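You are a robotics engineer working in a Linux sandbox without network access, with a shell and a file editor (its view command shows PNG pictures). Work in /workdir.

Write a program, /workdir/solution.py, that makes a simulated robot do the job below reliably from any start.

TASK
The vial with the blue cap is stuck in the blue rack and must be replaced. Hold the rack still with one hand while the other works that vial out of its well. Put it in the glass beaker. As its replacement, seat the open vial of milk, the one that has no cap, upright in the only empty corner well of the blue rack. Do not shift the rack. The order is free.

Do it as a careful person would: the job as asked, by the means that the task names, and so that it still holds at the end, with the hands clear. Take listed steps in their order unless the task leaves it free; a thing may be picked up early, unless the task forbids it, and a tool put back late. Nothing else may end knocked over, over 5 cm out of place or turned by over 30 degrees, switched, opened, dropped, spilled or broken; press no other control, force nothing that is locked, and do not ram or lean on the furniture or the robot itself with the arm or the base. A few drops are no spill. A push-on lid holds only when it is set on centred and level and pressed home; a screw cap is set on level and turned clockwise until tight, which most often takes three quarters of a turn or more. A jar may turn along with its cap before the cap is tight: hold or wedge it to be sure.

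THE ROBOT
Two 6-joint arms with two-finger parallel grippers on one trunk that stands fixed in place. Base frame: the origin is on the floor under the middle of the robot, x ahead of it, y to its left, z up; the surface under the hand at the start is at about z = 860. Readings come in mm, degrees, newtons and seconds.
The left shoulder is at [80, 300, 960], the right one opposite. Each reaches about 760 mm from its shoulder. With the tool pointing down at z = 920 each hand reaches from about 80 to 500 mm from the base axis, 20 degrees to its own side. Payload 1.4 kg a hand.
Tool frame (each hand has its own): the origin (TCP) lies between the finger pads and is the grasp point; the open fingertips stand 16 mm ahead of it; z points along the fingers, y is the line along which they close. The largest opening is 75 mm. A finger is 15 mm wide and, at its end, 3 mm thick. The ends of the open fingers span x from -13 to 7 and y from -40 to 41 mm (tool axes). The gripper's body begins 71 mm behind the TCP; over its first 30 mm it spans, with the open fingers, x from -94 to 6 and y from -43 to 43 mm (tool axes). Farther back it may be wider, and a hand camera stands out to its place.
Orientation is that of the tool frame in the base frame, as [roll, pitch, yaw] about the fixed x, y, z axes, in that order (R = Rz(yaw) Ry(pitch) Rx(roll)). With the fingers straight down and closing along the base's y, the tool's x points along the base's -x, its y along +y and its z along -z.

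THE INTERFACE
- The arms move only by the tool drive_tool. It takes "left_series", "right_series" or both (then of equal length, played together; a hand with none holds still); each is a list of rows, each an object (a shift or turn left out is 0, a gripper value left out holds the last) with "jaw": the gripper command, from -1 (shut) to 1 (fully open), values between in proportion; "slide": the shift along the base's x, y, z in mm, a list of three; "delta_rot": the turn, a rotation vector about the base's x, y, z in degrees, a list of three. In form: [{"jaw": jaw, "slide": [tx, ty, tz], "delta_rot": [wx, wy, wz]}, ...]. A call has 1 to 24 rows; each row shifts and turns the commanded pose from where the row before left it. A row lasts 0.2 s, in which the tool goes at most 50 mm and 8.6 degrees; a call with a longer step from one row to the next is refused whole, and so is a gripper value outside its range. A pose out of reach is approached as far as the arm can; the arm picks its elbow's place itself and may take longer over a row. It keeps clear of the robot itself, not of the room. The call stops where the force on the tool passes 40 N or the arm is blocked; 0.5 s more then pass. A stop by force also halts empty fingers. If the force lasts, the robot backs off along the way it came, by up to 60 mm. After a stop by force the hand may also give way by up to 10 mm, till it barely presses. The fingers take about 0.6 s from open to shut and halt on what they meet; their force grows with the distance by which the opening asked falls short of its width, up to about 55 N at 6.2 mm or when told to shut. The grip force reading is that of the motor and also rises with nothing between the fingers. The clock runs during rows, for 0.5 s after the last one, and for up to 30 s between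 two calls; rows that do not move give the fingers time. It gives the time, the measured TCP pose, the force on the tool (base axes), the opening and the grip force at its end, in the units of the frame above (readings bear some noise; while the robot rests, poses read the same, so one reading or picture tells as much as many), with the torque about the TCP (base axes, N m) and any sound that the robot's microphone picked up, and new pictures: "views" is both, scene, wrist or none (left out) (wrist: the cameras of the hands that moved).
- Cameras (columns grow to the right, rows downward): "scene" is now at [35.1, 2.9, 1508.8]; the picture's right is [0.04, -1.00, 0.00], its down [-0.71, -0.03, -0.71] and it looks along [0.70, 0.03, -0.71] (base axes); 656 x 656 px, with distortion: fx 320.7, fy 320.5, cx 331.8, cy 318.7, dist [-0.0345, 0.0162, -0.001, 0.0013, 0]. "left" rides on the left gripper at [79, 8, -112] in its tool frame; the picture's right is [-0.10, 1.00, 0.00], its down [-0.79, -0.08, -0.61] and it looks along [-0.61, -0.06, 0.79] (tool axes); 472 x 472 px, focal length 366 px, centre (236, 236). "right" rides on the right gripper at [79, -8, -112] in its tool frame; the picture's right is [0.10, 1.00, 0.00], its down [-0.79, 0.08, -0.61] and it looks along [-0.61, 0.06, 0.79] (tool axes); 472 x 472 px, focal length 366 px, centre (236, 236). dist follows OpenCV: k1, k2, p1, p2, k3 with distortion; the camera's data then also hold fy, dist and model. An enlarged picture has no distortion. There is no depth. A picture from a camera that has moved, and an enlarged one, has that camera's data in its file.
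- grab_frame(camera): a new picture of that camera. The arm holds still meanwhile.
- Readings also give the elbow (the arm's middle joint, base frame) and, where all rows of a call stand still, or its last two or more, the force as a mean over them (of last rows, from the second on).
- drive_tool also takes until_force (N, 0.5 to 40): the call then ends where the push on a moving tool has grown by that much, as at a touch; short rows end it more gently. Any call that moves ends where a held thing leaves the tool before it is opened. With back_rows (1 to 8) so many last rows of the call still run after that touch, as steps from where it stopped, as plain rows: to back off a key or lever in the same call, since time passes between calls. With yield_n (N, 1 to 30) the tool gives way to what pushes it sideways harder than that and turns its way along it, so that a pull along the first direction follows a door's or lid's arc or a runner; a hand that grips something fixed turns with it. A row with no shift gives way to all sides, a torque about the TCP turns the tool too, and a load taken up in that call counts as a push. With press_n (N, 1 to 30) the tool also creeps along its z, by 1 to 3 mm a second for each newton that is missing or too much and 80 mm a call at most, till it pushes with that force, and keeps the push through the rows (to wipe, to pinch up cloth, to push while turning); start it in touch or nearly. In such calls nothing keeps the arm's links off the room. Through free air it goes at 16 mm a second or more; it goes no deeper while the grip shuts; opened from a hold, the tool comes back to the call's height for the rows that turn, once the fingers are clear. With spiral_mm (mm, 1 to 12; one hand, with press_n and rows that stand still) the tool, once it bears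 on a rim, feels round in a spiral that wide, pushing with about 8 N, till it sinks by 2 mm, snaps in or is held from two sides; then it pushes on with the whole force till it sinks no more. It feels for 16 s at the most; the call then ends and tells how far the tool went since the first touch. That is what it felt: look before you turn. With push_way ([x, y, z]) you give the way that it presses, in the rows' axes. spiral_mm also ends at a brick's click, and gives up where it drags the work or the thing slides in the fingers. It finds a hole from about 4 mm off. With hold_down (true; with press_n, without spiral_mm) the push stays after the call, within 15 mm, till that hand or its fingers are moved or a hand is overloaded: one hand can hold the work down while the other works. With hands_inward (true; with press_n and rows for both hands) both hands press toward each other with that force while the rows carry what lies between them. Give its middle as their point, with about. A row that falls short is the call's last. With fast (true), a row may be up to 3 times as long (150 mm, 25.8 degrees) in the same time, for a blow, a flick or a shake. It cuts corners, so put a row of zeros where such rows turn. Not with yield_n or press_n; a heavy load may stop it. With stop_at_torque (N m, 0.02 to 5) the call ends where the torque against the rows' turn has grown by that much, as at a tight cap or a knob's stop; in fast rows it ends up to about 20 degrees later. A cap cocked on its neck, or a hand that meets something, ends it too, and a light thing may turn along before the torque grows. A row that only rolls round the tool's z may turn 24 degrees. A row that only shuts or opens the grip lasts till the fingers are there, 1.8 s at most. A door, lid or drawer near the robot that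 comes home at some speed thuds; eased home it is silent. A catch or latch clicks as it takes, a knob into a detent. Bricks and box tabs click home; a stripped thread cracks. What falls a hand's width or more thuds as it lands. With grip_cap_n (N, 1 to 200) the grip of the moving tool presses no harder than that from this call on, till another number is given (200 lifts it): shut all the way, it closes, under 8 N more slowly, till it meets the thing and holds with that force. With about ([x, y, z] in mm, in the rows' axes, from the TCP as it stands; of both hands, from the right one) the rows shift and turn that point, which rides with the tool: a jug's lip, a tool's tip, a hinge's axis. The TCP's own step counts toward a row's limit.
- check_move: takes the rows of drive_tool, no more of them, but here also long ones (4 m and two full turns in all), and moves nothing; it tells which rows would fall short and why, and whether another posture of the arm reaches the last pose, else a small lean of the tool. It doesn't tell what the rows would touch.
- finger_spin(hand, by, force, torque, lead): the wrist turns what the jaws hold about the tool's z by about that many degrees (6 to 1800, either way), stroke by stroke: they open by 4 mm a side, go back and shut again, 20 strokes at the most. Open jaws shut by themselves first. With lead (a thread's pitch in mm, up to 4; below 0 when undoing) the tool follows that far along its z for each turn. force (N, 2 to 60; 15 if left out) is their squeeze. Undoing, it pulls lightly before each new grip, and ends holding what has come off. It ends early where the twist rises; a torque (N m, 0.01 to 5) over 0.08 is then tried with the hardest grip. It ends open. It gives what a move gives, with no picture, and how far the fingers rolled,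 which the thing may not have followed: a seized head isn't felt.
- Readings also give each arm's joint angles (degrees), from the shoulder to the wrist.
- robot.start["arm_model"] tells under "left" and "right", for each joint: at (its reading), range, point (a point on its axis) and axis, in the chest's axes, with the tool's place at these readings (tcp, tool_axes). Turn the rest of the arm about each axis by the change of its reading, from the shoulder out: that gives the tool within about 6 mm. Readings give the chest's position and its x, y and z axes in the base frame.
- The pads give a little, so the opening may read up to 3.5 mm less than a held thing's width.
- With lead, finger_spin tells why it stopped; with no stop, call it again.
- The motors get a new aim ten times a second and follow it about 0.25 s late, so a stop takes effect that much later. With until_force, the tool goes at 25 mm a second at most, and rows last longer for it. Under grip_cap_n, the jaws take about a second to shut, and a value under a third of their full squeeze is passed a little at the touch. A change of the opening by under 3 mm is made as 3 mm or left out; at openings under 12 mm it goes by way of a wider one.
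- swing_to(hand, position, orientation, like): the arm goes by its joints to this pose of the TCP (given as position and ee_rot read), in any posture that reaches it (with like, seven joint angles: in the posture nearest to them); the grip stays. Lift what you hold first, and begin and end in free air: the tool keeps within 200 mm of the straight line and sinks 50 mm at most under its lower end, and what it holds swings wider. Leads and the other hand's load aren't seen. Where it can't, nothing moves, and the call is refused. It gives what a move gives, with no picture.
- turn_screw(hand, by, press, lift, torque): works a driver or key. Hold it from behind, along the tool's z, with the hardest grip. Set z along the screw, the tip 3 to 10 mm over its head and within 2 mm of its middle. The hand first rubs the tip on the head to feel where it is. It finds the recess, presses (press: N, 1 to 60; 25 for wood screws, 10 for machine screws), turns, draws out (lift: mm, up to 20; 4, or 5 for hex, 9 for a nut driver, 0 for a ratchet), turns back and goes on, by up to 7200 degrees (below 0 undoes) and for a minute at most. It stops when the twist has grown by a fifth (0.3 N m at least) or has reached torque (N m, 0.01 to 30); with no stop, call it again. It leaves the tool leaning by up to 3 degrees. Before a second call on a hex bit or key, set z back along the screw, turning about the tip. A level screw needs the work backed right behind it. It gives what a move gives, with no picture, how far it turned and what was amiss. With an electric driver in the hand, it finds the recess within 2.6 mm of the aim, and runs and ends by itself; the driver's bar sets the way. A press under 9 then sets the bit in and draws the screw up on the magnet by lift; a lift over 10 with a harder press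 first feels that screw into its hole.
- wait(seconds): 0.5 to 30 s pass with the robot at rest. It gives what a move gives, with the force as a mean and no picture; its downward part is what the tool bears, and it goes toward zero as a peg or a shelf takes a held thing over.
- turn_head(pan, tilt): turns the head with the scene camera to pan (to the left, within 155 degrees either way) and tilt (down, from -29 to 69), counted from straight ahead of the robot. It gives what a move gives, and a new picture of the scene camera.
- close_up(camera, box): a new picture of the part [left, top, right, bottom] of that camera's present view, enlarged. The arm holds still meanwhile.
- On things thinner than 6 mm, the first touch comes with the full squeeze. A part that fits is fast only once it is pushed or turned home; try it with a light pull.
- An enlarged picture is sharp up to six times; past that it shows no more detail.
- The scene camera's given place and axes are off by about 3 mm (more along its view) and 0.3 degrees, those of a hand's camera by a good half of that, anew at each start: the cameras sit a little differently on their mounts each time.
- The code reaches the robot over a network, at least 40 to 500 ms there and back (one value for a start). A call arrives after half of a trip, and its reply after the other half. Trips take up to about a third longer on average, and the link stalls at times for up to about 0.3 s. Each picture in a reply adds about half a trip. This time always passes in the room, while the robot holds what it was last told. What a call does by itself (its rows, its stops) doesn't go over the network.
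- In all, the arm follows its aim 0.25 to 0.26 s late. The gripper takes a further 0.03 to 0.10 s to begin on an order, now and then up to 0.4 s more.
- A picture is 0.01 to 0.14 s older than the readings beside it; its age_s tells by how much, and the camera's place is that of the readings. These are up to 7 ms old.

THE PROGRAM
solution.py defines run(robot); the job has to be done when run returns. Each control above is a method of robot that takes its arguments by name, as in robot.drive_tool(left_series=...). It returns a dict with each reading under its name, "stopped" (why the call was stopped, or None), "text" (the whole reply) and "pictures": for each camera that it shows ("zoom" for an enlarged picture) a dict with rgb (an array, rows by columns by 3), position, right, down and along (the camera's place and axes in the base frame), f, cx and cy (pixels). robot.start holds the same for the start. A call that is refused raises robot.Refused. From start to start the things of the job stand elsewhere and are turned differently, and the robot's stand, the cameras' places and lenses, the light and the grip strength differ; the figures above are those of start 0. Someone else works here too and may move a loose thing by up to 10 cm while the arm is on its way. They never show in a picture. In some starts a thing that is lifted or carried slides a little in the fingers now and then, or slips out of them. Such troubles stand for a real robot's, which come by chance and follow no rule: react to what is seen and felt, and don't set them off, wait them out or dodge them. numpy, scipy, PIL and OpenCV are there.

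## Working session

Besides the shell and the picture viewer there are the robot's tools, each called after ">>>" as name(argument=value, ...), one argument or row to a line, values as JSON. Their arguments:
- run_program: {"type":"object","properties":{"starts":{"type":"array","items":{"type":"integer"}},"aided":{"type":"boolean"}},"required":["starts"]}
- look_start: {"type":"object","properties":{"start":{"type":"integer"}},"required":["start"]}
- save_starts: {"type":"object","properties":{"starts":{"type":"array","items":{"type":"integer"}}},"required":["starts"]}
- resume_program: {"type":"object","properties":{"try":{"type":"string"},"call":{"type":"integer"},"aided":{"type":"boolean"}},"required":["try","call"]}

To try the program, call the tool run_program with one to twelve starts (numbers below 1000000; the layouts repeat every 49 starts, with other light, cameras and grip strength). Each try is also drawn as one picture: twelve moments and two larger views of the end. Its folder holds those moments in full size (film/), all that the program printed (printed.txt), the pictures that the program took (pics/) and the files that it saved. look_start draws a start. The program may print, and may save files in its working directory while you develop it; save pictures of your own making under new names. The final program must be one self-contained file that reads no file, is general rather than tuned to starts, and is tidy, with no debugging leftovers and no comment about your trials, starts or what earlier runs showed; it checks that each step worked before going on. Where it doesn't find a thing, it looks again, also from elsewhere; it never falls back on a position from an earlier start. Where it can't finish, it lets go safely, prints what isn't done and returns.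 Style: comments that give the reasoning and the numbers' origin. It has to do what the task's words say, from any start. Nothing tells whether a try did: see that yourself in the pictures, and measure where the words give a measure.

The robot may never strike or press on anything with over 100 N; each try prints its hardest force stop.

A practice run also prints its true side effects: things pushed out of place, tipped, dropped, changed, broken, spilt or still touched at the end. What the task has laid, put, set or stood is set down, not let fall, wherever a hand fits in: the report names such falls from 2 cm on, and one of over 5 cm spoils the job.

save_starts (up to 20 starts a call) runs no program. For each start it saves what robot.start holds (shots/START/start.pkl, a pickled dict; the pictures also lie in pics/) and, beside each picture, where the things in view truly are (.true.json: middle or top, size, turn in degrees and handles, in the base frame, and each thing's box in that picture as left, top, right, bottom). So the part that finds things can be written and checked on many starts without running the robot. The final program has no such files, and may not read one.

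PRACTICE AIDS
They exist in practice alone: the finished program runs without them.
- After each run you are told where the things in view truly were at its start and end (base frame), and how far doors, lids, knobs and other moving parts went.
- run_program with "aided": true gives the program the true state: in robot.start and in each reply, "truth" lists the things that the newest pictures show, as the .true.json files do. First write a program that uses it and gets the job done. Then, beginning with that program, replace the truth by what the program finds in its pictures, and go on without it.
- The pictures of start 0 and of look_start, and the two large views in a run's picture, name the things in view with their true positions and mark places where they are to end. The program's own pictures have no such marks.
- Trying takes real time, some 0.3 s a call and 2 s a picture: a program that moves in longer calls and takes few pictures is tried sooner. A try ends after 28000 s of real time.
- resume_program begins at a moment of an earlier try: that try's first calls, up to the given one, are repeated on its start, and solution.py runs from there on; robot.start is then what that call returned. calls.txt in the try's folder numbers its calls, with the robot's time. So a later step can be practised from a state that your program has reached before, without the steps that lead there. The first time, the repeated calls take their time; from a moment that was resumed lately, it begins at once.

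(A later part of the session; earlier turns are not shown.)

```bash
cd /workdir; ls; ls runs 2>/dev/null | tail -20; wc -l src/*.py; cat src/5_job.py
```

```text
dev
pics
runs
shots
solution.py
src
start0
032_start107
033_start107
034_start107
035_start107
035_start122
035_start126
035_start127
035_start128
035_start129
035_start131
035_start132
036_start133
036_start135
036_start137
036_start139
036_start140
036_start143
036_start144
036_start145
036_start146
  176 src/1_geometry.py
  434 src/2_vision.py
  260 src/3_plan.py
  278 src/4_arm.py
  507 src/5_job.py
 1655 total
# ---------------------------------------------------------------------------------------------
# The job.
# ---------------------------------------------------------------------------------------------
HOLD_FORCE = 9.0        # N on the rack: well over the joints' friction, and what the soft arm can keep up
# N. Only the blue vial's cap stands out of the rack far enough to be gripped, and it is a push-on cap:
# held lightly, it swivels between the pads when the glass meets something, and is not prised off.
GRIP_FORCE = {"blue": 12, "milk": 30}
ATTEMPTS = 8            # trips and fresh starts allowed for each vial
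NAMES = {"blue": "blue-capped vial", "milk": "vial of milk", "beaker": "beaker"}


class Job:
    def __init__(self, robot):
        self.link, self.world = Link(robot), World()
        self.arms = {hand: Arm(self.link, hand, self.world) for hand in SIDE}
        for hand, arm in self.arms.items():
            arm.partner = self.arms[OTHER[hand]]
        self.pan, self.overview = None, None    # where the head looks, and its picture from there
        self.corner = None                      # the well that the milk goes into
        self.pressing = {}                      # for a hand that holds the rack down, its command before it pressed
        self.parked = set()

    def carrier(self):
        return next((arm for arm in self.arms.values() if arm.load), None)

    # Looking with the head.

    def turn_head(self, pan):
        if pan != self.pan:
            self.pan, self.overview = pan, View(self.link.call("turn_head", pan=pan, tilt=48)["pictures"]["scene"])

    def close_up(self, xy, radius):
        """An enlarged picture, free of distortion, of what lies within a radius of a point."""
        point, size = at_height(xy, BENCH + 50), self.overview.rgb.shape[0]
        half = min(size // 2, radius * self.overview.f / ((point - self.overview.position) @ self.overview.axes[:, 2]))
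        return self.link.close_up("scene", np.clip(self.overview.pixels(point), half, size - half), half)

    def locate_rack(self, near):
        """Measure the rack's pose in a close-up and give that picture, or None if it is not there."""
        world, view = self.world, self.close_up(near, 260)
        found = find_rack(view)
        if found is None:
            return None
        world.rack_xy, yaw = found
        # The grid looks the same after half a turn; keep the wells' numbers as they were.
        world.rack_yaw = yaw if world.rack_yaw is None else world.rack_yaw + (yaw - world.rack_yaw + 90) % 180 - 90
        if world.contents is None:
            world.contents = read_wells(view, world)
        prior = np.diag(1 / np.array([8, 8, 0.3, 0.03, 0.03, 2]) ** 2)
        step, _, _, matched = fit_rack(view, world, at_height(world.rack_xy, RACK_TOP), np.zeros(6), prior, (5, 3, 2, 2))
        if matched > 100:
            world.rack_xy, world.rack_yaw = world.rack_xy - step[:2], world.rack_yaw - step[5]
        return view

    def survey(self):
        """Find the bench's edge, the rack and its empty corner well, turning the head till they show."""
        world = self.world
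        for pan in (0, 15, -15, 30, -30, 50, -50):
            self.turn_head(pan)
            view = self.close_up((turn(2, pan) @ [560, 70, 0])[:2], 540)
            rack, bench, world.contents = find_rack(view), survey_bench(view), None
            if rack and bench and self.locate_rack(rack[0]):
                corners = [k for k in CORNERS if world.contents[k] == EMPTY]
                if len(corners) == 1:
                    self.corner, (world.edge, world.spots) = corners[0], bench
                    return
        raise Hopeless("the blue rack with its one empty corner well was not found")

    def searches(self, last):
        """Pictures to search for a thing, each with the middle and half width of the area it covers."""
        if last is not None:
            yield self.close_up(last, 200), last, 150
        areas = np.array([[590.0, -180], [590, 130], [590, 440], [590, -480]])
        for near in areas[:2]:
            yield self.close_up(near, 300), near, 250
        for near in areas[::-1]:
            self.turn_head(round(np.degrees(np.arctan2(near[1], near[0]))))
            yield self.close_up(near, 300), near, 250
        for arm in self.arms.values():      # the hands see behind what hides it from the head
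            if not arm.load:
                near = np.array([560.0, 100 * SIDE[arm.hand]]) if last is None else last
                heading = bearing(arm.hand, near)
                self.parked.discard(arm.hand)
                arm.travel(shoulder(arm.hand) + turn(2, heading) @ [380, 0, 200], tool_axes(heading, 12))
                view = arm.corrected(arm.view())
                self.park(arm)
                yield view, near, 200

    def locate(self, name):
        """Find the beaker or a vial on the bench, and note where it stands; forget it if it is nowhere."""
        # Scores at which the search ends, and at which its best find is still worth a hand's closer look.
        find, sure, least = {"beaker": (find_beaker, 0.38, 0.3), "milk": (find_milk, 0.75, 0.62), "blue": (find_cap, 0.4, 0.3)}[name]
        pan, best = self.pan, None
        for view, near, span in self.searches(self.world.standing.get(name)):
            xy, score = find(view, self.world, near, span)
            if score > least:
                best, least = xy, score
            if score > sure:
                break
        self.turn_head(pan)
        self.world.standing.pop(name, None)
        if best is not None:
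            self.world.standing[name] = best

    def look_round(self):
        """See where everything is now: things get moved, and vials slip."""
        world, held = self.world, self.carrier() and self.carrier().load.vial
        view = self.locate_rack(world.rack_xy)
        if view is None and (rack := find_rack(self.close_up(world.rack_xy, 540))):
            view = self.locate_rack(rack[0])
        if view is None:
            raise Hopeless("the blue rack is no longer to be seen")
        self.locate("beaker")
        world.contents[(world.contents == BLUE) | (world.contents == MILK)] = EMPTY
        if held != "blue" and "blue" not in world.standing:
            world.contents[read_wells(view, world) == BLUE] = BLUE
        if held != "blue" and BLUE not in world.contents:
            self.locate("blue")
        if milk_seated(view, world, self.corner):
            world.contents[self.corner] = MILK
            world.standing.pop("milk", None)
        elif held != "milk":
            self.locate("milk")

    def delivered(self, vial):
        if vial == "milk":
            return self.world.contents[self.corner] == MILK
        places = [self.world.standing.get(name) for name in ("blue", "beaker")]
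        return all(xy is not None for xy in places) and length(places[0] - places[1]) < BEAKER_R - 8

    # Moving the hands.

    @staticmethod
    def parking_pose(hand, tilt=30.0):
        """High and to the side, out of the head camera's view of the bench."""
        heading = 37 * SIDE[hand]
        return shoulder(hand) + turn(2, heading) @ [300 + 3 * max(0, tilt - 30), 0, 120], tool_axes(heading, tilt)

    def rise(self, arm):
        """From the start pose: straight up past the things' tops, then to the side."""
        p, R = arm.aim
        arm.shift([0, 0, max(0, CAP_TOP + 25 - p[2])], pace=30)
        q, Q = self.parking_pose(arm.hand)
        arm.shift(q - arm.aim[0], to_rotvec(Q @ R.T), pace=30)
        self.parked.add(arm.hand)

    def withdraw(self):
        """Bring both hands out of the way from wherever they are; the one on the rack goes last."""
        for arm in sorted(self.arms.values(), key=lambda a: a.hand in self.pressing):
            if arm.hand in self.parked:
                continue
            if arm.hand in self.pressing:
                self.let_go_of_rack(arm)
            elif arm.load and arm.held()[0][2] < CARRY_HEIGHT - 10:
                arm.shift((CARRY_HEIGHT + 8 - arm.held()[0][2]) * UP, pace=6)
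            elif not arm.load and arm.pose()[0][2] < CAP_TOP + 20:
                self.back_off(arm)
            self.park(arm)

    def park(self, arm):
        arm.travel(*self.parking_pose(arm.hand, arm.grip().tilt if arm.load else 30))
        self.parked.add(arm.hand)

    @staticmethod
    def back_off(arm):
        """Lift open fingers away. At first only up: the arm's weight makes the lift begin late."""
        z = arm.pose()[0][2]
        for _ in range(3):
            arm.shift(18 * UP, pace=4)
            if arm.pose()[0][2] > z + 5:
                break
        p, R = arm.pose()
        arm.shift(backed_off(p, R, 55.0, 0.3)[0] - p, pace=8)

    def calibrate(self, arm, p, R):
        """Look at the rack from near a pose, so that the hand knows where it truly is there."""
        def worth(shown, steepness):
            return 25 * np.minimum((shown * np.clip(steepness - 0.25, 0, 0.4) / 0.4).sum(1), 6)

        wells = at_height(self.world.from_rack(WELLS[self.world.contents == EMPTY]), RACK_TOP)
        for pose in arm.lookouts(p, R, wells, worth):
            arm.travel(*pose, gap=None if arm.load else OPEN_GAP)
            if arm.learn(arm.view()):
                return
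        raise Trouble(f"the {arm.hand} hand's camera could not make out the rack")

    def face(self, arm, p, R, place, radius, low, high):
        """Pictures from poses near a given one, where the hand's camera shows all of an upright cylinder."""
        if not arm.error.looks:
            self.calibrate(arm, *pressing_pose(self.world.rack_xy, bearing(arm.hand, self.world.rack_xy), 40, 30))
        points = np.vstack([at_height(place.xy + circle(6, radius), z) for z in (low, high)])
        for pose in arm.lookouts(p, R, points, lambda shown, steepness: 12 * shown.sum(1), (place.name,)):
            arm.travel(*pose, gap=None if arm.load else OPEN_GAP)
            yield arm.corrected(arm.view())

    def hold_rack(self, arm, xy, heading, tilt):
        """Set the shut fingertips on the rack's top and press down."""
        self.calibrate(arm, *pressing_pose(xy, heading, tilt))
        arm.travel(*pressing_pose(xy, heading, tilt, 34))
        arm.learn(arm.view())
        arm.drive([], gap=0.0)
        arm.settle(*pressing_pose(xy, heading, tilt, 16), within=4)
        arm.settle(*pressing_pose(xy, heading, tilt, 6), within=2)
        arm.shift([0, 0, -8])
        self.pressing[arm.hand] = arm.aim
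        arm.push(at_height(xy, RACK_TOP), -HOLD_FORCE * UP)

    def let_go_of_rack(self, arm):
        p, R = self.pressing[arm.hand]
        arm.shift(p - arm.aim[0], to_rotvec(R @ arm.aim[1].T), pace=12)
        del self.pressing[arm.hand]
        arm.shift(50 * UP, pace=8)

    @staticmethod
    def over(arm, place, heading, z):
        """The tool pose that has the vial's bottom at a height over a place, as it now sits in the hand."""
        grip = arm.grip()
        R = tool_axes(heading, grip.tilt + lean_needed(arm.hand, grip, place, heading, z, np.clip(arm.reach_lost(), -4, 12)))
        R = R @ from_rotvec(np.degrees(np.cross(arm.load.axis, UP @ tool_axes(0, grip.tilt))))
        return at_height(place.xy, z) - R @ arm.load.bottom, R

    @staticmethod
    def grasp(arm, vial, bottom):
        """Shut the fingers on an upright vial and note how it sits in them."""
        arm.drive([], gap=0.0, rest=3, grip_cap_n=GRIP_FORCE[vial])
        if abs(arm.reading("finger_gap") - WIDTH[vial] + 1.5) > 3.5:
            arm.drive([], gap=OPEN_GAP, rest=2)
            raise Trouble(f"the fingers missed the {NAMES[vial]}")
        p, R = arm.pose()
        arm.load = Load(vial, (bottom - p) @ R * [1, 0, 1], UP @ R * [1, 0, 1])

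    def release_height(self, arm, place, heading):
        """How low the vial, as it now sits in the hand, can go before the opened fingers lack room."""
        heights = place.floor + np.arange(2, FALLS[-1] + 3)
        joints = np.array([arm.joints(self.over(arm, place, heading, z)) for z in heights])
        clear = self.world.clearance(*arm_balls(arm.hand, joints, RELEASE_GAP[arm.load.vial]), (place.name,))
        return heights[np.argmax(np.minimum(clear, 0))]

    def let_go(self, arm, gap):
        arm.load = None
        arm.drive([], gap=gap, rest=2)
        self.back_off(arm)

    def raise_to(self, arm, trip, z, pace):
        """Follow the way up out of the trip's source, from wherever the vial is now."""
        now = arm.held()[0][2]
        steps = np.linspace(now, z, max(3, int(abs(z - now) / pace) + 1) + 1)
        poses = [self.over(arm, trip.source, trip.source_heading, h) for h in steps]
        (p0, R0), (q, Q) = poses[0], arm.aim
        arm.drive([(q + p - p0, R @ R0.T @ Q) for p, R in poses[1:]])

    def steer(self, arm, place, heading, z):
        """One stride to a height, taking out part of what the vial is off a place. Gives the rise commanded."""
        slide, spin = arm.miss(*self.over(arm, place, heading, z))
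        arm.shift(slide * [0.6, 0.6, 1], 0.6 * spin, pace=2.5)
        return slide[2]

    def lower(self, arm, place, heading, z, stride):
        """Lower the vial over a place, stride by stride. False if it meets something above that height."""
        owed = 0.0      # how far the command has gone down without the vial following
        while (now := arm.held()[0][2]) > z + 1.5:
            if owed > 10 and arm.lag()[2] > 15:     # the joints' friction alone holds the hand back by up to 11 mm
                return False
            rise = self.steer(arm, place, heading, max(now - np.clip(0.6 * (now - z), 4, stride), z - 1))
            owed = max(0.0, owed - rise - 2 * (now - arm.held()[0][2]))
        return True

    def work_loose(self, arm, well, heading):
        """Draw the vial up its well in short strides, steering it off the wall, on which its foot catches."""
        for _ in range(30):
            if self.link.cap_off:
                self.press_cap_on(arm, well, heading)
            now = arm.held()[0][2]
            if now > RACK_TOP + 12:
                return
            if arm.lag()[2] < -45:      # a pull of 10 N: more would lift the rack against the other hand
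                break
            self.steer(arm, well, heading, now + (4 if now < WELL_FLOOR + 20 else 12))
        raise Trouble("the blue-capped vial did not come out")

    def press_cap_on(self, arm, well, heading):
        """Put the cap back on its vial. A push slides the soft hand forward, so start short of the well."""
        for aside in (0, 1.5, -1.5, 0):
            short = well._replace(xy=well.xy + turn(2, heading)[:2, :2] @ [-4, aside])
            arm.settle(*self.over(arm, short, heading, WELL_FLOOR + 16), within=1.2, tries=8)
            for _ in range(9):
                arm.shift(-6 * UP, pace=1.5)
                if not self.link.cap_off:
                    return arm.slacken()
            arm.shift(54 * UP, pace=4)
        raise Hopeless("the blue cap came off and did not go back on")

    # The steps.

    def pull_out(self, trip, hold):
        """Work the blue vial out of its well while the other hand holds the rack down."""
        arm, holder = self.arms[trip.hand], self.arms[OTHER[trip.hand]]
        bottom = at_height(trip.source.xy, WELL_FLOOR)
        p, R = holding_pose(trip.grip, bottom, trip.source_heading)
        self.parked.clear()
        self.hold_rack(holder, *hold)
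        self.calibrate(arm, p, R)
        arm.travel(*backed_off(p, R, 40.0))
        arm.learn(arm.view())
        arm.settle(*backed_off(p, R, 12.0), within=4)
        arm.learn(arm.view())
        arm.settle(p + UP, R, within=2)
        self.grasp(arm, "blue", bottom)
        try:
            self.work_loose(arm, trip.source, trip.source_heading)
        except Trouble:
            arm.slacken()
            if arm.load:
                self.let_go(arm, OPEN_GAP)
            raise
        self.world.contents[trip.source.name] = EMPTY
        self.let_go_of_rack(holder)
        self.raise_to(arm, trip, CARRY_HEIGHT + 4, 6)
        self.park(holder)

    def pick_up(self, trip, vial):
        """Take a vial that stands on the bench, looking at it from ever nearer."""
        arm, bottom = self.arms[trip.hand], at_height(trip.source.xy, BENCH)
        self.parked.discard(arm.hand)
        views = self.face(arm, *holding_pose(trip.grip, bottom, trip.source_heading), trip.source, 24, BENCH + 5, BENCH + CAPPED_H)
        for doubt, back, within in ((16, 28.0, 5), (8, 0.0, 2.5), (4, 0.0, 1.5)):
            fits = (fit_vial(view, vial, bottom, UP, doubt, 1) for view in views or [arm.corrected(arm.view())])
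            bottom = next((found for found, _, clarity in fits if clarity > CLEAR), None)
            if bottom is None:
                raise Trouble(f"the {NAMES[vial]} is not where it was")
            p, R = backed_off(*holding_pose(trip.grip, bottom, trip.source_heading), back)
            if back:
                arm.travel(p, R)
            arm.settle(p, R, within=within)
            views = None
        self.grasp(arm, vial, bottom)
        del self.world.standing[vial]
        self.raise_to(arm, trip, CARRY_HEIGHT + 4, 7)

    def stand(self, arm, place, heading):
        """Stand the vial on the bench: lower it till it sinks no more."""
        vial = arm.load.vial
        arm.travel(*self.over(arm, place, heading, CARRY_HEIGHT + 4))
        arm.inspect_load()
        arm.settle(*self.over(arm, place, heading, BENCH + 50), within=10)
        arm.inspect_load()
        arm.settle(*self.over(arm, place, heading, BENCH + 18), within=4)
        self.lower(arm, place, heading, BENCH - 16, 4)
        if arm.held()[0][2] > BENCH + 14:
            raise Trouble(f"the {NAMES[vial]} met something above the bench")
        arm.slacken()
        self.world.standing[vial] = arm.held()[0][:2]
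        self.let_go(arm, WIDTH[vial] + 18)

    def put_in_beaker(self, arm, place, heading):
        """Lower the blue vial into the beaker as far as the fingers allow, keeping its rim in sight."""
        def sight(views, span, heights):
            for view in views:
                found, share = next(find_rims(view, place.xy, span, np.arange(-heights, heights + 1, 2.0) - 2))
                if share > 0.28:
                    return view.position, found
            raise Trouble("the beaker is not where it was")

        # From afar the rim's height and distance are easily confused: take only its direction, to
        # the height at which its dark line shows, and weigh that evenly with the head's measurement.
        eye, rim = sight(self.face(arm, *self.over(arm, place, heading, CARRY_HEIGHT), place, BEAKER_R + 6, BEAKER_RIM, BEAKER_RIM), 30, 10)
        seen = (eye + (rim - eye) * (BEAKER_RIM - 4 - eye[2]) / (rim - eye)[2])[:2]
        if length(seen - place.xy) > 22:
            raise Trouble("the beaker is not where it was")
        place = self.world.beaker((seen + place.xy) / 2)
        arm.travel(*self.over(arm, place, heading, CARRY_HEIGHT))
        arm.inspect_load()
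        arm.settle(*self.over(arm, place, heading, BEAKER_RIM + 6), within=4)
        if not self.lower(arm, place, heading, BEAKER_RIM - 30, 9):
            raise Trouble("the blue-capped vial did not go into the beaker")
        rim = sight([arm.corrected(arm.view())], 16, 6)[1]
        place = self.world.beaker(rim[:2] + 2 * turn(2, heading)[:2, 0])     # from close by it looks 2 mm too near
        arm.inspect_load()
        self.lower(arm, place, heading, self.release_height(arm, place, heading) + rim[2] - BEAKER_RIM, 10)
        arm.view()  #DBG
        arm.load, self.world.standing["blue"] = None, place.xy
        for gap in (RELEASE_GAP["blue"], RELEASE_GAP["blue"] - 4):
            arm.drive([], gap=gap, rest=2)
            arm.shift(34 * UP, pace=4)
            found, share = next(find_rims(arm.corrected(arm.view()), rim[:2], 14, rim[2] - BEAKER_RIM + np.arange(-6, 27, 2.0)))
            if share < 0.2 or found[2] < rim[2] + 9:
                break
            arm.shift(-34 * UP, pace=4)     # the fingers have wedged in the rim and taken the beaker along
        self.back_off(arm)

    def seat(self, arm, place, heading):
        """Lower the milk into its well, which leaves it 1.5 mm of play, as far as the fingers allow."""
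        self.calibrate(arm, *self.over(arm, place, heading, CARRY_HEIGHT))
        arm.inspect_load()
        arm.travel(*self.over(arm, place, heading, CARRY_HEIGHT))
        arm.settle(*self.over(arm, place, heading, RACK_TOP + 18), within=4)
        arm.learn(arm.view())
        for _ in range(3):
            arm.inspect_load()
            arm.settle(*self.over(arm, place, heading, RACK_TOP + 8), within=2)
            arm.learn(arm.view())
            arm.inspect_load()
            arm.settle(*self.over(arm, place, heading, RACK_TOP + 5), within=1.5, tries=3)
            if self.lower(arm, place, heading, RACK_TOP - 12, 4):
                break
            arm.shift(36 * UP, pace=5)      # it stands on the rim
        else:
            raise Trouble("the vial of milk did not go into its well")
        self.lower(arm, place, heading, self.release_height(arm, place, heading), 8)
        arm.view()  #DBG
        self.let_go(arm, RELEASE_GAP["milk"])

    # The plan.

    def routes(self, vial, source, held=None):
        if vial == "blue" and "beaker" not in self.world.standing:
            raise Trouble("the beaker was not found")
        goal = self.world.beaker() if vial == "blue" else self.world.well(self.corner)
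        routes = plan_routes(self.world, vial, source, goal, held)
        if not routes:
            raise Trouble(f"no hand can bring the {NAMES[vial]} to its place")
        return routes

    @contextlib.contextmanager
    def visiting(self, hand, place, heading):
        """Note a visit that fails, so that the next plan tries another heading or the other hand."""
        try:
            yield
        except Trouble:
            self.world.setbacks.append((hand, place.xy, heading))
            raise

    def take(self, vial):
        """Get a vial into the hand from which its best route leads on. Gives that hand's trip."""
        world = self.world
        if vial in world.standing:
            trip = self.routes(vial, on_bench(vial, world.standing[vial]))[0][0]
            with self.visiting(trip.hand, trip.source, trip.source_heading):
                self.pick_up(trip, vial)
        elif vial == "blue" and BLUE in world.contents:
            routes = self.routes(vial, world.well(int(np.argmax(world.contents == BLUE))))
            firsts = filter(None, (next((r for r in routes if r[0].hand == hand), None) for hand in SIDE))
            (trip, *_), hold = min(((r, plan_hold(world, r[0])) for r in firsts), key=lambda o: route_cost(o[0]) + o[1][0])
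            if not np.isfinite(hold[0]):
                raise Trouble("no hand can hold the rack while the other pulls")
            with self.visiting(trip.hand, trip.source, trip.source_heading):
                self.pull_out(trip, hold[1:])
        else:
            raise Trouble(f"the {NAMES[vial]} was not found")
        return trip

    def advance(self, vial):
        """Make one trip with a vial: to its goal, or to a place on the bench on the way there."""
        trip = None if self.carrier() else self.take(vial)
        arm = self.carrier()
        self.parked.discard(arm.hand)
        arm.inspect_load()
        if trip is None or np.abs(np.subtract(arm.grip(), trip.grip)).max() > 6:
            trip = self.routes(vial, None, (arm.hand, arm.grip()))[0][0]
        leave = self.stand if trip.goal.name == vial else self.put_in_beaker if vial == "blue" else self.seat
        with self.visiting(arm.hand, trip.goal, trip.goal_heading):
            leave(arm, trip.goal, trip.goal_heading)

    def put_down(self):
        arm = self.carrier()
        self.parked.discard(arm.hand)
        self.stand(arm, *plan_put_down(self.world, arm.load.vial, arm.hand, arm.grip()))

    def attempt(self, step, *arguments):
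        """Try a step; then, however it went, clear the hands and look at what has come of it."""
        for action in (lambda: step(*arguments), self.withdraw, self.withdraw, self.look_round):
            try:
                action()
            except Trouble as trouble:
                print(f"Setback: {trouble}.")

    def work(self):
        """Do the job. Gives what is not done."""
        try:
            for arm in self.arms.values():
                self.rise(arm)
            self.survey()
            rack = self.world.from_rack(PEGS)
            self.look_round()
            for vial in ("blue", "milk"):
                for _ in range(ATTEMPTS):
                    if not self.delivered(vial):
                        self.attempt(self.advance, vial)
                for _ in range(2):
                    if self.carrier():
                        self.attempt(self.put_down)
        except (Trouble, Hopeless) as trouble:
            with contextlib.suppress(Trouble):
                if self.carrier():
                    self.put_down()
                    self.withdraw()
            return [f"the vials are not exchanged, since {trouble}"]
        undone = [text for vial, text in (("blue", "the blue-capped vial is not in the beaker"),
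                                          ("milk", "the vial of milk is not in the corner well")) if not self.delivered(vial)]
        undone += ["the blue cap has come off"] * self.link.cap_off
        shifted = length(self.world.from_rack(PEGS) - rack).max()
        return undone + [f"the rack has shifted by {shifted:.0f} mm"] * int(shifted > 8)


def run(robot):
    undone = Job(robot).work()
    print("Not done: " + "; ".join(undone) + "." if undone else "Done: both vials are seen in their places.")
```

```bash
cd /workdir; cat src/4_arm.py; cat dev/tr.sh; cat dev/dbg.py
```

```text
# ---------------------------------------------------------------------------------------------
# Moving. Poses passed to an Arm are true ones; it turns them into what its motors should read.
# ---------------------------------------------------------------------------------------------
class Trouble(Exception):
    """A step did not work out, but may after a fresh look."""


class Hopeless(Exception):
    """There is no way to go on."""


# A vial in the hand: which one, and its bottom and axis in tool axes.
Load = namedtuple("Load", "vial bottom axis")


class Link:
    """The robot, and its newest readings."""

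    def __init__(self, robot):
        self.robot, self.readings = robot, robot.start
        self.cap_off = False        # by ear: a push-on cap pops as it comes off and snaps as it goes home

    def call(self, control, **arguments):
        try:
            reply = getattr(self.robot, control)(**arguments)
        except self.robot.Refused as refusal:
            raise Trouble(f"{control} was refused: {refusal}") from refusal
        if "left_position" in reply:
            self.readings = reply
        heard = str(reply.get("heard"))
        self.cap_off = "pop" in heard or self.cap_off and "snap" not in heard
        return reply

    def close_up(self, camera, middle, half):
        box = [int(v) for v in (*(middle - half), *(middle + half))]
        return View(self.call("close_up", camera=camera, box=box)["pictures"]["zoom"])


class ReadingError:
    """How an arm's true tool pose differs from the one read, learnt from looks at the rack.

    A Gaussian process: each joint is off by some degrees throughout, by a little more that changes
    with the posture, and by its play; the rack's own place, from the head camera, is off as well.
    """
    JOINT_PARTS = ((2.0, np.inf), (0.35, 30.0), (0.08, 1.5))    # degrees off; degrees of joint travel it lasts for
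    RACK_PART = np.diag([5.0, 5.0, 3.0, 0.2, 0.2, 0.4]) ** 2

    def __init__(self, hand):
        self.hand, self.looks = hand, []

    def covariance(self, first, second):
        (joints_a, slopes_a), (joints_b, slopes_b) = first, second
        apart = length(joints_a - joints_b)
        return sum(size**2 * np.exp(-0.5 * (apart / span) ** 2) for size, span in self.JOINT_PARTS) * slopes_a @ slopes_b.T + self.RACK_PART

    def add(self, joints, information, evidence):
        # Neighbouring rim points err together, so that about a dozen count as one.
        values, vectors = np.linalg.eigh(information)
        scale = np.sqrt(np.maximum(values, 1e-9))
        self.looks.append(((joints, jacobian(self.hand, joints)), (vectors * scale).T / 3.5, vectors.T @ evidence / scale / 3.5))
        self.gram = np.linalg.inv(np.eye(6 * len(self.looks)) + np.block(
            [[A @ self.covariance(a, b) @ B.T for b, B, _ in self.looks] for a, A, _ in self.looks]))

    def at(self, joints):
        """The shift and turn from the read pose to the true one, and their covariance."""
        here = (joints, jacobian(self.hand, joints))
        spread = self.covariance(here, here)
        if not self.looks:
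            return np.zeros(6), spread
        cross = np.hstack([self.covariance(here, b) @ B.T for b, B, _ in self.looks])
        return cross @ self.gram @ np.concatenate([y for _, _, y in self.looks]), spread - cross @ self.gram @ cross.T


class Arm:
    def __init__(self, link, hand, world):
        self.link, self.hand, self.world = link, hand, world
        self.error = ReadingError(hand)
        self.aim = self.read()      # the commanded pose, from which the robot counts each row
        self.gap = FULL_GAP         # the commanded opening
        self.load = None
        self.partner = None         # the other arm
        view, (p, R) = View(link.readings["pictures"][hand]), self.aim
        self.camera = view.placed((view.position - p) @ R, R.T @ view.axes)     # in tool axes

    def reading(self, name):
        return self.link.readings[f"{self.hand}_{name}"]

    def read(self):
        return np.array(self.reading("position"), float), Rotation.from_euler("xyz", self.reading("ee_rot"), degrees=True).as_matrix()

    def joints(self, pose=None):
        return joints_for(self.hand, *(pose or self.read()))[0]

    def pose(self):
        p, R = self.read()
        error = self.error.at(self.joints())[0]
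        return p + error[:3], from_rotvec(error[3:]) @ R

    def as_read(self, p, R):
        """What the motors read when the tool truly has this pose."""
        pose = p, R
        for _ in range(3):
            error = self.error.at(self.joints(pose))[0]
            pose = p - error[:3], from_rotvec(-error[3:]) @ R
        return pose

    def reach_lost(self):
        """How much nearer the motors take the arm to be to full stretch than it truly is."""
        return joints_for(self.hand, *self.pose())[1] - joints_for(self.hand, *self.read())[1]

    def within_reach(self, p, R):
        """A command that is out of reach would fall short by an unknown amount, so shorten it here."""
        joints = self.joints((p, R))
        joints += max(0.0, 6 - joints[2]) * np.array([0, -0.5, 1, -0.5, 0, 0])      # a bend that keeps the arm's line
        return pose_at(self.hand, np.clip(joints, JOINT_LOW - 6, JOINT_HIGH + 6))

    def drive(self, poses, gap=None, rest=0, **options):
        """Command a row to each pose, then some that stand still."""
        rows, aims = [], [self.aim]
        for pose in poses:
            p, R = self.within_reach(*pose)
            slide, spin = p - aims[-1][0], to_rotvec(R @ aims[-1][1].T)
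            parts = int(max(length(slide) / 48, length(spin) / 8.4)) + 1
            for _ in range(parts):
                rows.append({"slide": (slide / parts).tolist(), "delta_rot": (spin / parts).tolist()})
                aims.append((aims[-1][0] + slide / parts, from_rotvec(spin / parts) @ aims[-1][1]))
        rows += [{} for _ in range(max(rest, 1 - len(rows)))]
        if gap is not None:
            self.gap, rows[0]["jaw"] = gap, float(2 * gap / FULL_GAP - 1)
        for first in range(0, len(rows), 24):
            reply = self.link.call("drive_tool", **{f"{self.hand}_series": rows[first:first + 24]}, **options)
            if reply["stopped"]:
                self.aim = self.read()
                break
        else:
            self.aim = aims[-1]
        if self.load and self.reading("finger_gap") < WIDTH[self.load.vial] - 12:
            self.load = None
        if reply["stopped"]:
            raise Trouble(f"the {self.hand} hand was stopped: {reply['stopped']}")

    def shift(self, slide, spin=(0, 0, 0), pace=1.0, **options):
        """Move the command by a step, at a pace in mm a row."""
        rows = min(22, max(3, int(np.ceil(max(length(slide), 2.5 * length(spin)) / pace))))
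        p, R = self.aim
        self.drive([(p + s * np.asarray(slide), from_rotvec(s * np.asarray(spin)) @ R) for s in np.arange(1, rows + 1) / rows], **options)

    def lag(self):
        """How far the hand is from its command."""
        return self.read()[0] - self.aim[0]

    def slacken(self):
        """Command the pose that the hand has, so that it neither presses nor jumps on letting go."""
        self.shift(self.lag() - 3 * UP, to_rotvec(self.read()[1] @ self.aim[1].T), pace=6)

    def miss(self, p, R):
        now_p, now_R = self.pose()
        return p - now_p, to_rotvec(R @ now_R.T)

    def settle(self, p, R, within=1.5, tries=5):
        """Creep onto a pose. The joints stick and then overshoot, so ask for part of each miss."""
        for _ in range(tries):
            slide, spin = self.miss(p, R)
            if length(slide) < within and length(spin) < within:
                break
            self.shift(0.65 * slide, 0.65 * spin, pace=max(1.0, length(slide) / 8))
        return length(self.miss(p, R)[0])

    def push(self, point, force, rows=10, **options):
        """Wind the joints up by what each gives under a force at a point, so that the hand stays put.

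        Commanding the point itself into a surface would mostly bend the soft wrist and slide the tip.
        """
        joints, slopes = self.joints(self.aim), jacobian(self.hand, self.joints())
        at_point = slopes[:3] + np.cross(np.radians(slopes[3:].T), point - self.pose()[0]).T
        wind = np.degrees(np.degrees(force @ at_point) / 1000 / JOINT_STIFFNESS)
        # A hand that trails its command by some 90 mm counts as blocked, and the push is dropped.
        wind *= min(1, 70 / length(pose_at(self.hand, joints + wind)[0] - self.read()[0]))
        self.drive([pose_at(self.hand, joints + s * wind) for s in np.arange(1, rows + 1) / rows], **options)

    def balls(self, joints):
        centres, radii = arm_balls(self.hand, joints, max(self.gap, self.reading("finger_gap")))
        if self.load:
            p, R = pose_at(self.hand, joints)
            vial = p[..., None, :] + (self.load.bottom + np.array([[14.0], [45.0]]) * self.load.axis) @ np.swapaxes(R, -1, -2)
            centres, radii = np.concatenate([centres, vial], -2), np.append(radii, [VIAL_R + 1] * 2)
        return centres, radii

    def clearance(self, joints):
        """How far the arm would be, at these joint angles, from the things and from the other arm."""
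        (ours, our_radii), (theirs, their_radii) = self.balls(joints), self.partner.balls(self.partner.joints(self.partner.pose()))
        apart = (length(ours[..., None, :] - theirs) - our_radii[:, None] - their_radii).min((-1, -2))
        return np.minimum(self.world.clearance(ours, our_radii), apart - 10)

    def path(self, p, R):
        """Joint angles that swing to a pose, in an arch as high as it takes to pass over things."""
        start, end = self.joints(self.pose()), self.joints((p, R))
        far = max(length(p - self.pose()[0]) / (24 if self.load else 36), np.abs(end - start).max() / 6)
        share = (1 - np.cos(np.pi * np.linspace(0, 1, int(1.5 * far) + 4))) / 2
        paths = [start + np.outer(share, end - start) + np.outer(arch * np.sqrt(np.sin(np.pi * share).clip(0)), [0, -1, 0, 0.6, 0, 0])
                 for arch in (0, 2, 4, 7, 11, 16)]
        clear = [self.clearance(path) for path in paths]
        wanted = np.minimum(14, clear[0][0] + share * (clear[0][-1] - clear[0][0]) + 40 * share * (1 - share))
        return paths[np.argmax([min(0, (c - wanted).min() + 1) for c in clear])], share

    def travel(self, p, R, gap=None):
        path, share = self.path(p, R)
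        poses = [self.as_read(*pose_at(self.hand, joints)) for joints in path]
        # Begin from the present command rather than the reading, or the first row would jerk.
        slide, spin = self.aim[0] - poses[0][0], to_rotvec(self.aim[1] @ poses[0][1].T)
        self.drive([(q + s * slide, from_rotvec(s * spin) @ Q) for (q, Q), s in zip(poses, 1 - share)][1:], gap=gap)

    def lookouts(self, p, R, points, worth, skip=()):
        """Poses near a given one and above everything, from which the camera sees some points, best first.

        Worth rates a pose by which of the points it shows and by the sine of how steeply it sees them.
        """
        back, up, tilt, swerve = grid((20, 50, 80, 120, 180), (20, 55, 90), (15, 25, 35, 45, 52), (-25, 0, 25)).reshape(-1, 4).T
        heading = np.degrees(np.arctan2(R[1, 2], R[0, 2]))
        q, Q = p + turn(2, heading)[:, 0] * -back[:, None] + up[:, None] * UP, tool_axes(heading + swerve, tilt)
        joints, slack = joints_for(self.hand, q, Q)
        sight = points - (q + Q @ self.camera.position)[:, None]
        x, y, z = np.moveaxis(sight @ Q @ self.camera.axes, -1, 0)
        shown = (np.abs(x) < 0.55 * z) & (y > -0.55 * z) & (y < 0.1 * z)      # the fingers fill the rest
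        shown &= ~self.world.hidden(q + Q @ self.camera.position, points, skip)
        if self.load:
            vial = self.load.bottom + np.outer([0, 25, 50], self.load.axis) - self.camera.position
            ways = sight @ Q / length(sight)[..., None]
            shown &= length(np.cross(ways[..., None, :], vial)).min(-1) > VIAL_R + 4
        score = worth(shown, -sight[..., 2] / length(sight)) - length(joints - self.joints((p, R)))
        centres, radii = self.balls(joints)
        score -= 1000 * ((slack < 12) | (self.clearance(joints) < 18) | ((centres[..., 2] - radii).min(1) < CAP_TOP))
        return [(q[k], Q[k]) for k in np.argsort(-score)[[0, 4, 12]]]

    def view(self):
        """A picture of this hand's camera at rest, its pose as read."""
        return View(self.link.call("drive_tool", views="wrist", **{f"{self.hand}_series": [{}, {}]})["pictures"][self.hand])

    def corrected(self, view):
        return view.moved(self.error.at(self.joints())[0], self.read()[0])

    def held(self):
        """The bottom and the axis of the vial in the hand, in the base frame."""
        p, R = self.pose()
        return p + R @ self.load.bottom, R @ self.load.axis

    def grip(self):
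        """How the vial sits in the hand, in the planner's terms."""
        _, bottom, axis = self.load
        return Grip(np.degrees(np.arctan2(-axis[0], -axis[2])), bottom @ np.cross([0, 1, 0], axis), -bottom @ axis)

    def inspect_load(self):
        """Measure in a close-up how the vial sits in the fingers: it may have slid."""
        (vial, bottom, axis), (p, R) = self.load, self.pose()
        radius, height, angle, _ = edge_points(vial)
        pixels = self.camera.pixels(on_vial(self.camera.position, bottom[None], axis, radius + 10, height - 10 * (height < 7), angle)[0])
        half = min(np.ptp(pixels, axis=0).max(), len(self.camera.rgb)) / 2
        middle = np.clip((pixels.min(0) + pixels.max(0)) / 2, half, len(self.camera.rgb) - half)
        bottom, axis, clarity = fit_vial(self.corrected(self.link.close_up(self.hand, middle, half)), vial, *self.held(), 6, 6)
        if clarity > CLEAR:
            self.load = Load(vial, (bottom - p) @ R, axis @ R)

    def learn(self, view):
        """Learn the reading's error from the wells in a picture. Gives how many rim points matched."""
        pivot, joints = self.read()[0], self.joints()
        expected, spread = self.error.at(joints)
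        expecting, prior = view.moved(expected, pivot), np.linalg.inv(9 * spread)
        guesses = [np.zeros(6)]
        if np.trace(spread[:3, :3]) > 5**2:
            guesses += rack_guesses(expecting, self.world, pivot + expected[:3])
        fits = [fit_rack(expecting, self.world, pivot + expected[:3], guess, prior) for guess in guesses]
        step, information, evidence, matched = max(fits, key=lambda fit: fit[3])
        if matched < 30 or step @ prior @ step > 9:
            return 0
        self.error.add(joints, information, evidence + information @ expected)
        return matched


#!/bin/bash
# tr.sh run from to : compact trace lines by call number
awk -v a=$2 -v b=$3 '{n=$1+0; if($1 ~ /^[0-9]+$/) cur=n; if(cur>=a && cur<=b) print}' /workdir/runs/$1/trace.txt | sed -E 's/ +/ /g; s/\[ /[/g; s/ \]/]/g; s/ sd .*//' | cut -c1-${4:-150}
"""debug helpers: load the program's parts and log each call"""
import glob,pickle,sys
for f in sorted(glob.glob('/workdir/src/*.py')): exec(compile(open(f).read(),f,'exec'))
np.set_printoptions(precision=1,suppress=True,linewidth=220)
LOG=[];TRUTH={};JOB=[];SHOTS=[];LAST={}
_call=Link.call
def call(self,control,**kw):
    r=_call(self,control,**kw); LOG.append(control); note_truth(r)
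    for k,p in (r.get('pictures') or {}).items(): LAST['picture']=p
    if r.get('stopped'): print('!! %d STOPPED'%len(LOG),r['stopped'])
    for l in r['text'].splitlines():
        if 'sound' in l.lower() or 'heard' in l.lower(): print('!! %d'%len(LOG),l)
    return r
Link.call=call
def to_mine(c):
    w=JOB[0].world; k=TRUTH['rack0']
    if 'off' not in TRUTH: TRUTH['off']=w.rack_xy-k['centre'][:2]
    return at_height(np.array(c[:2])+TRUTH['off'],c[2])
def note_truth(r):
    T=r.get('truth',[]) or []
    for x in T:
        if x['name']=='sample rack':
            TRUTH.setdefault('rack0',x)
            if (x['centre'],x['yaw'])!=(TRUTH.get('rack',x)['centre'],TRUTH.get('rack',x)['yaw']): print('!! %d rack moved'%len(LOG),np.subtract(x['centre'],TRUTH['rack0']['centre']),x['yaw']-TRUTH['rack0']['yaw'])
            TRUTH['rack']=x
        if x['name']=='lab beaker':
            if length(np.subtract(x['centre'],TRUTH.get('beaker',x)['centre']))>2: print('!! %d beaker moved'%len(LOG),np.subtract(x['centre'],TRUTH['beaker']['centre']))
            TRUTH['beaker']=x
    if T: TRUTH['now']=T
def truths():
    if 'rack0' not in TRUTH or JOB[0].world.rack_xy is None: return ''
    o=[]
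    for x in TRUTH['now']:
        if x['name']=='spare vial': o.append('vial%s t%d'%(to_mine(x['centre'])-[0,0,38],x['tilt']))
        if x['name']=='lab beaker': o.append('beaker%s'%to_mine(x['centre'])[:2])
    return 'TRUE '+' '.join(o)
_drive=Arm.drive
def drive(self,poses,gap=None,rest=0,**o):
    try: _drive(self,poses,gap,rest,**o)
    finally:
        p,R=self.read(); r=self.link.readings; h=self.hand
        print('%3d %5.1f'%(len(LOG),r['time']),h[0].upper(),'%-9s'%caller(),self.pose()[0],('b%s'%self.held()[0] if self.load else ''),'lag',p-self.aim[0],to_rotvec(R@self.aim[1].T),'F',np.round(r[h+'_ft_force']).astype(int),'gap',r[h+'_finger_gap'],round(r[h+'_grasp_force']))
Arm.drive=drive
_learn=Arm.learn
def learn(self,view):
    b=self.error.at(self.joints()); n=_learn(self,view); a=self.error.at(self.joints())
    print('%3d   learn'%len(LOG),self.hand,n,'err',a[0],'change',a[0]-b[0],'sd',np.sqrt(np.diag(b[1])),'->',np.sqrt(np.diag(a[1]))[:3]); return n
Arm.learn=learn
def caller():
    f=sys._getframe(2)
    while ('5_job' not in f.f_code.co_filename or f.f_code.co_name=='steer') and f.f_back: f=f.f_back
    return f.f_code.co_name[:9]
def shoot(view,who,arm=None,**more):
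    w=JOB[0].world; ok='rack0' in TRUTH and w.rack_xy is not None
    SHOTS.append(dict(n=len(LOG),who=who,hand=arm and arm.hand,picture=LAST['picture'],position=view.position,axes=view.axes,pose=arm and arm.pose(),load=arm and arm.load and tuple(arm.load),
        truth=[dict(x,mine=to_mine(x['centre'])) for x in TRUTH['now'] if 'centre' in x] if ok else [],rack=(w.rack_xy,w.rack_yaw,None if w.contents is None else w.contents.copy()),standing=dict(w.standing),**more))
_view=Arm.view
def view(self):
    v=_view(self); shoot(self.corrected(v),caller(),self)
    print('%3d   view'%len(LOG),caller(),truths()); return v
Arm.view=view
_close=Job.close_up
def close_up(self,xy,radius):
    v=_close(self,xy,radius); shoot(v,'head '+sys._getframe(1).f_code.co_name); print('%3d   head'%len(LOG),truths()); return v
Job.close_up=close_up
_fit=fit_vial
def fit_vial(view,vial,bottom,frame,doubt,ld):
    r=_fit(view,vial,bottom,frame,doubt,ld); arm=min(JOB[0].arms.values(),key=lambda a:length(a.pose()[0]-view.position))
    if not SHOTS or SHOTS[-1]['n']!=len(LOG) or 'fit' not in SHOTS[-1]: shoot(view,'fit '+caller(),arm,fit=(vial,bottom,frame,doubt,ld))
    ts=[x for x in SHOTS[-1]['truth'] if x['name']=='spare vial']; R=arm.pose()[1]; H=turn(2,np.degrees(np.arctan2(R[1,2],R[0,2]))); e=''
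    if ts:
        t=min(ts,key=lambda x:length(x['mine']-r[0]-38*r[1])); e='ERR %s tilt %d'%((r[0]+38*r[1]-t['mine'])@H,t['tilt'])
    print('%3d   fit'%len(LOG),vial,r[0],'moved',(r[0]-bottom)@H,'lean',np.degrees(r[1]@H)[:2],'%.2f'%r[2],e); return r
def traced(name,fmt):
    f=globals()[name]
    def g(*a,**k):
        r=f(*a,**k); print('     ' if 'plan' not in name else '%d'%len(LOG)+'>',name,fmt(a,r)); return r
    globals()[name]=g
traced('find_beaker',lambda a,r:'%s %.2f'%r)
traced('find_cap',lambda a,r:'%s %.2f'%r)
traced('plan_hold',lambda a,r:'c%.0f %s t%s'%(r[0],a[0].to_rack(r[1]) if r[1] is not None else None,r[3]))
traced('find_milk',lambda a,r:'%s %.2f'%r)
def fmt_route(r): return ' > '.join('%s t%d a%d b%d s%+d/%+d f%d c%d'%(t.hand[0].upper(),t.grip.tilt,t.grip.ahead,t.grip.below,round(t.source_heading-bearing(t.hand,t.source.xy)) if t.source else 0,round(t.goal_heading-bearing(t.hand,t.goal.xy)),t.fall,t.cost) for t in r)
traced('plan_routes',lambda a,r:fmt_route(r[0]) if r else 'NONE')
_init=Job.__init__
def init(self,robot): _init(self,robot); JOB[:]=[self]; note_truth(robot.start)
Job.__init__=init
_run=run
def run(robot):
    import io,contextlib,traceback
    buf=io.StringIO()
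    with contextlib.redirect_stdout(buf):
        try: _run(robot)
        except Exception: traceback.print_exc(file=buf)
    open('trace.txt','w').write(buf.getvalue()); pickle.dump(SHOTS,open('shots.pkl','wb'))
    print('\n'.join(l[:150] for l in buf.getvalue().splitlines() if not (l[:3].strip().isdigit() and l[3]==' ' or l[:4]=='    ')))
_rims=find_rims
def find_rims(*a):
    for r in _rims(*a):
        if len(a)>3: print('      rim %s %.2f'%r)
        yield r
```

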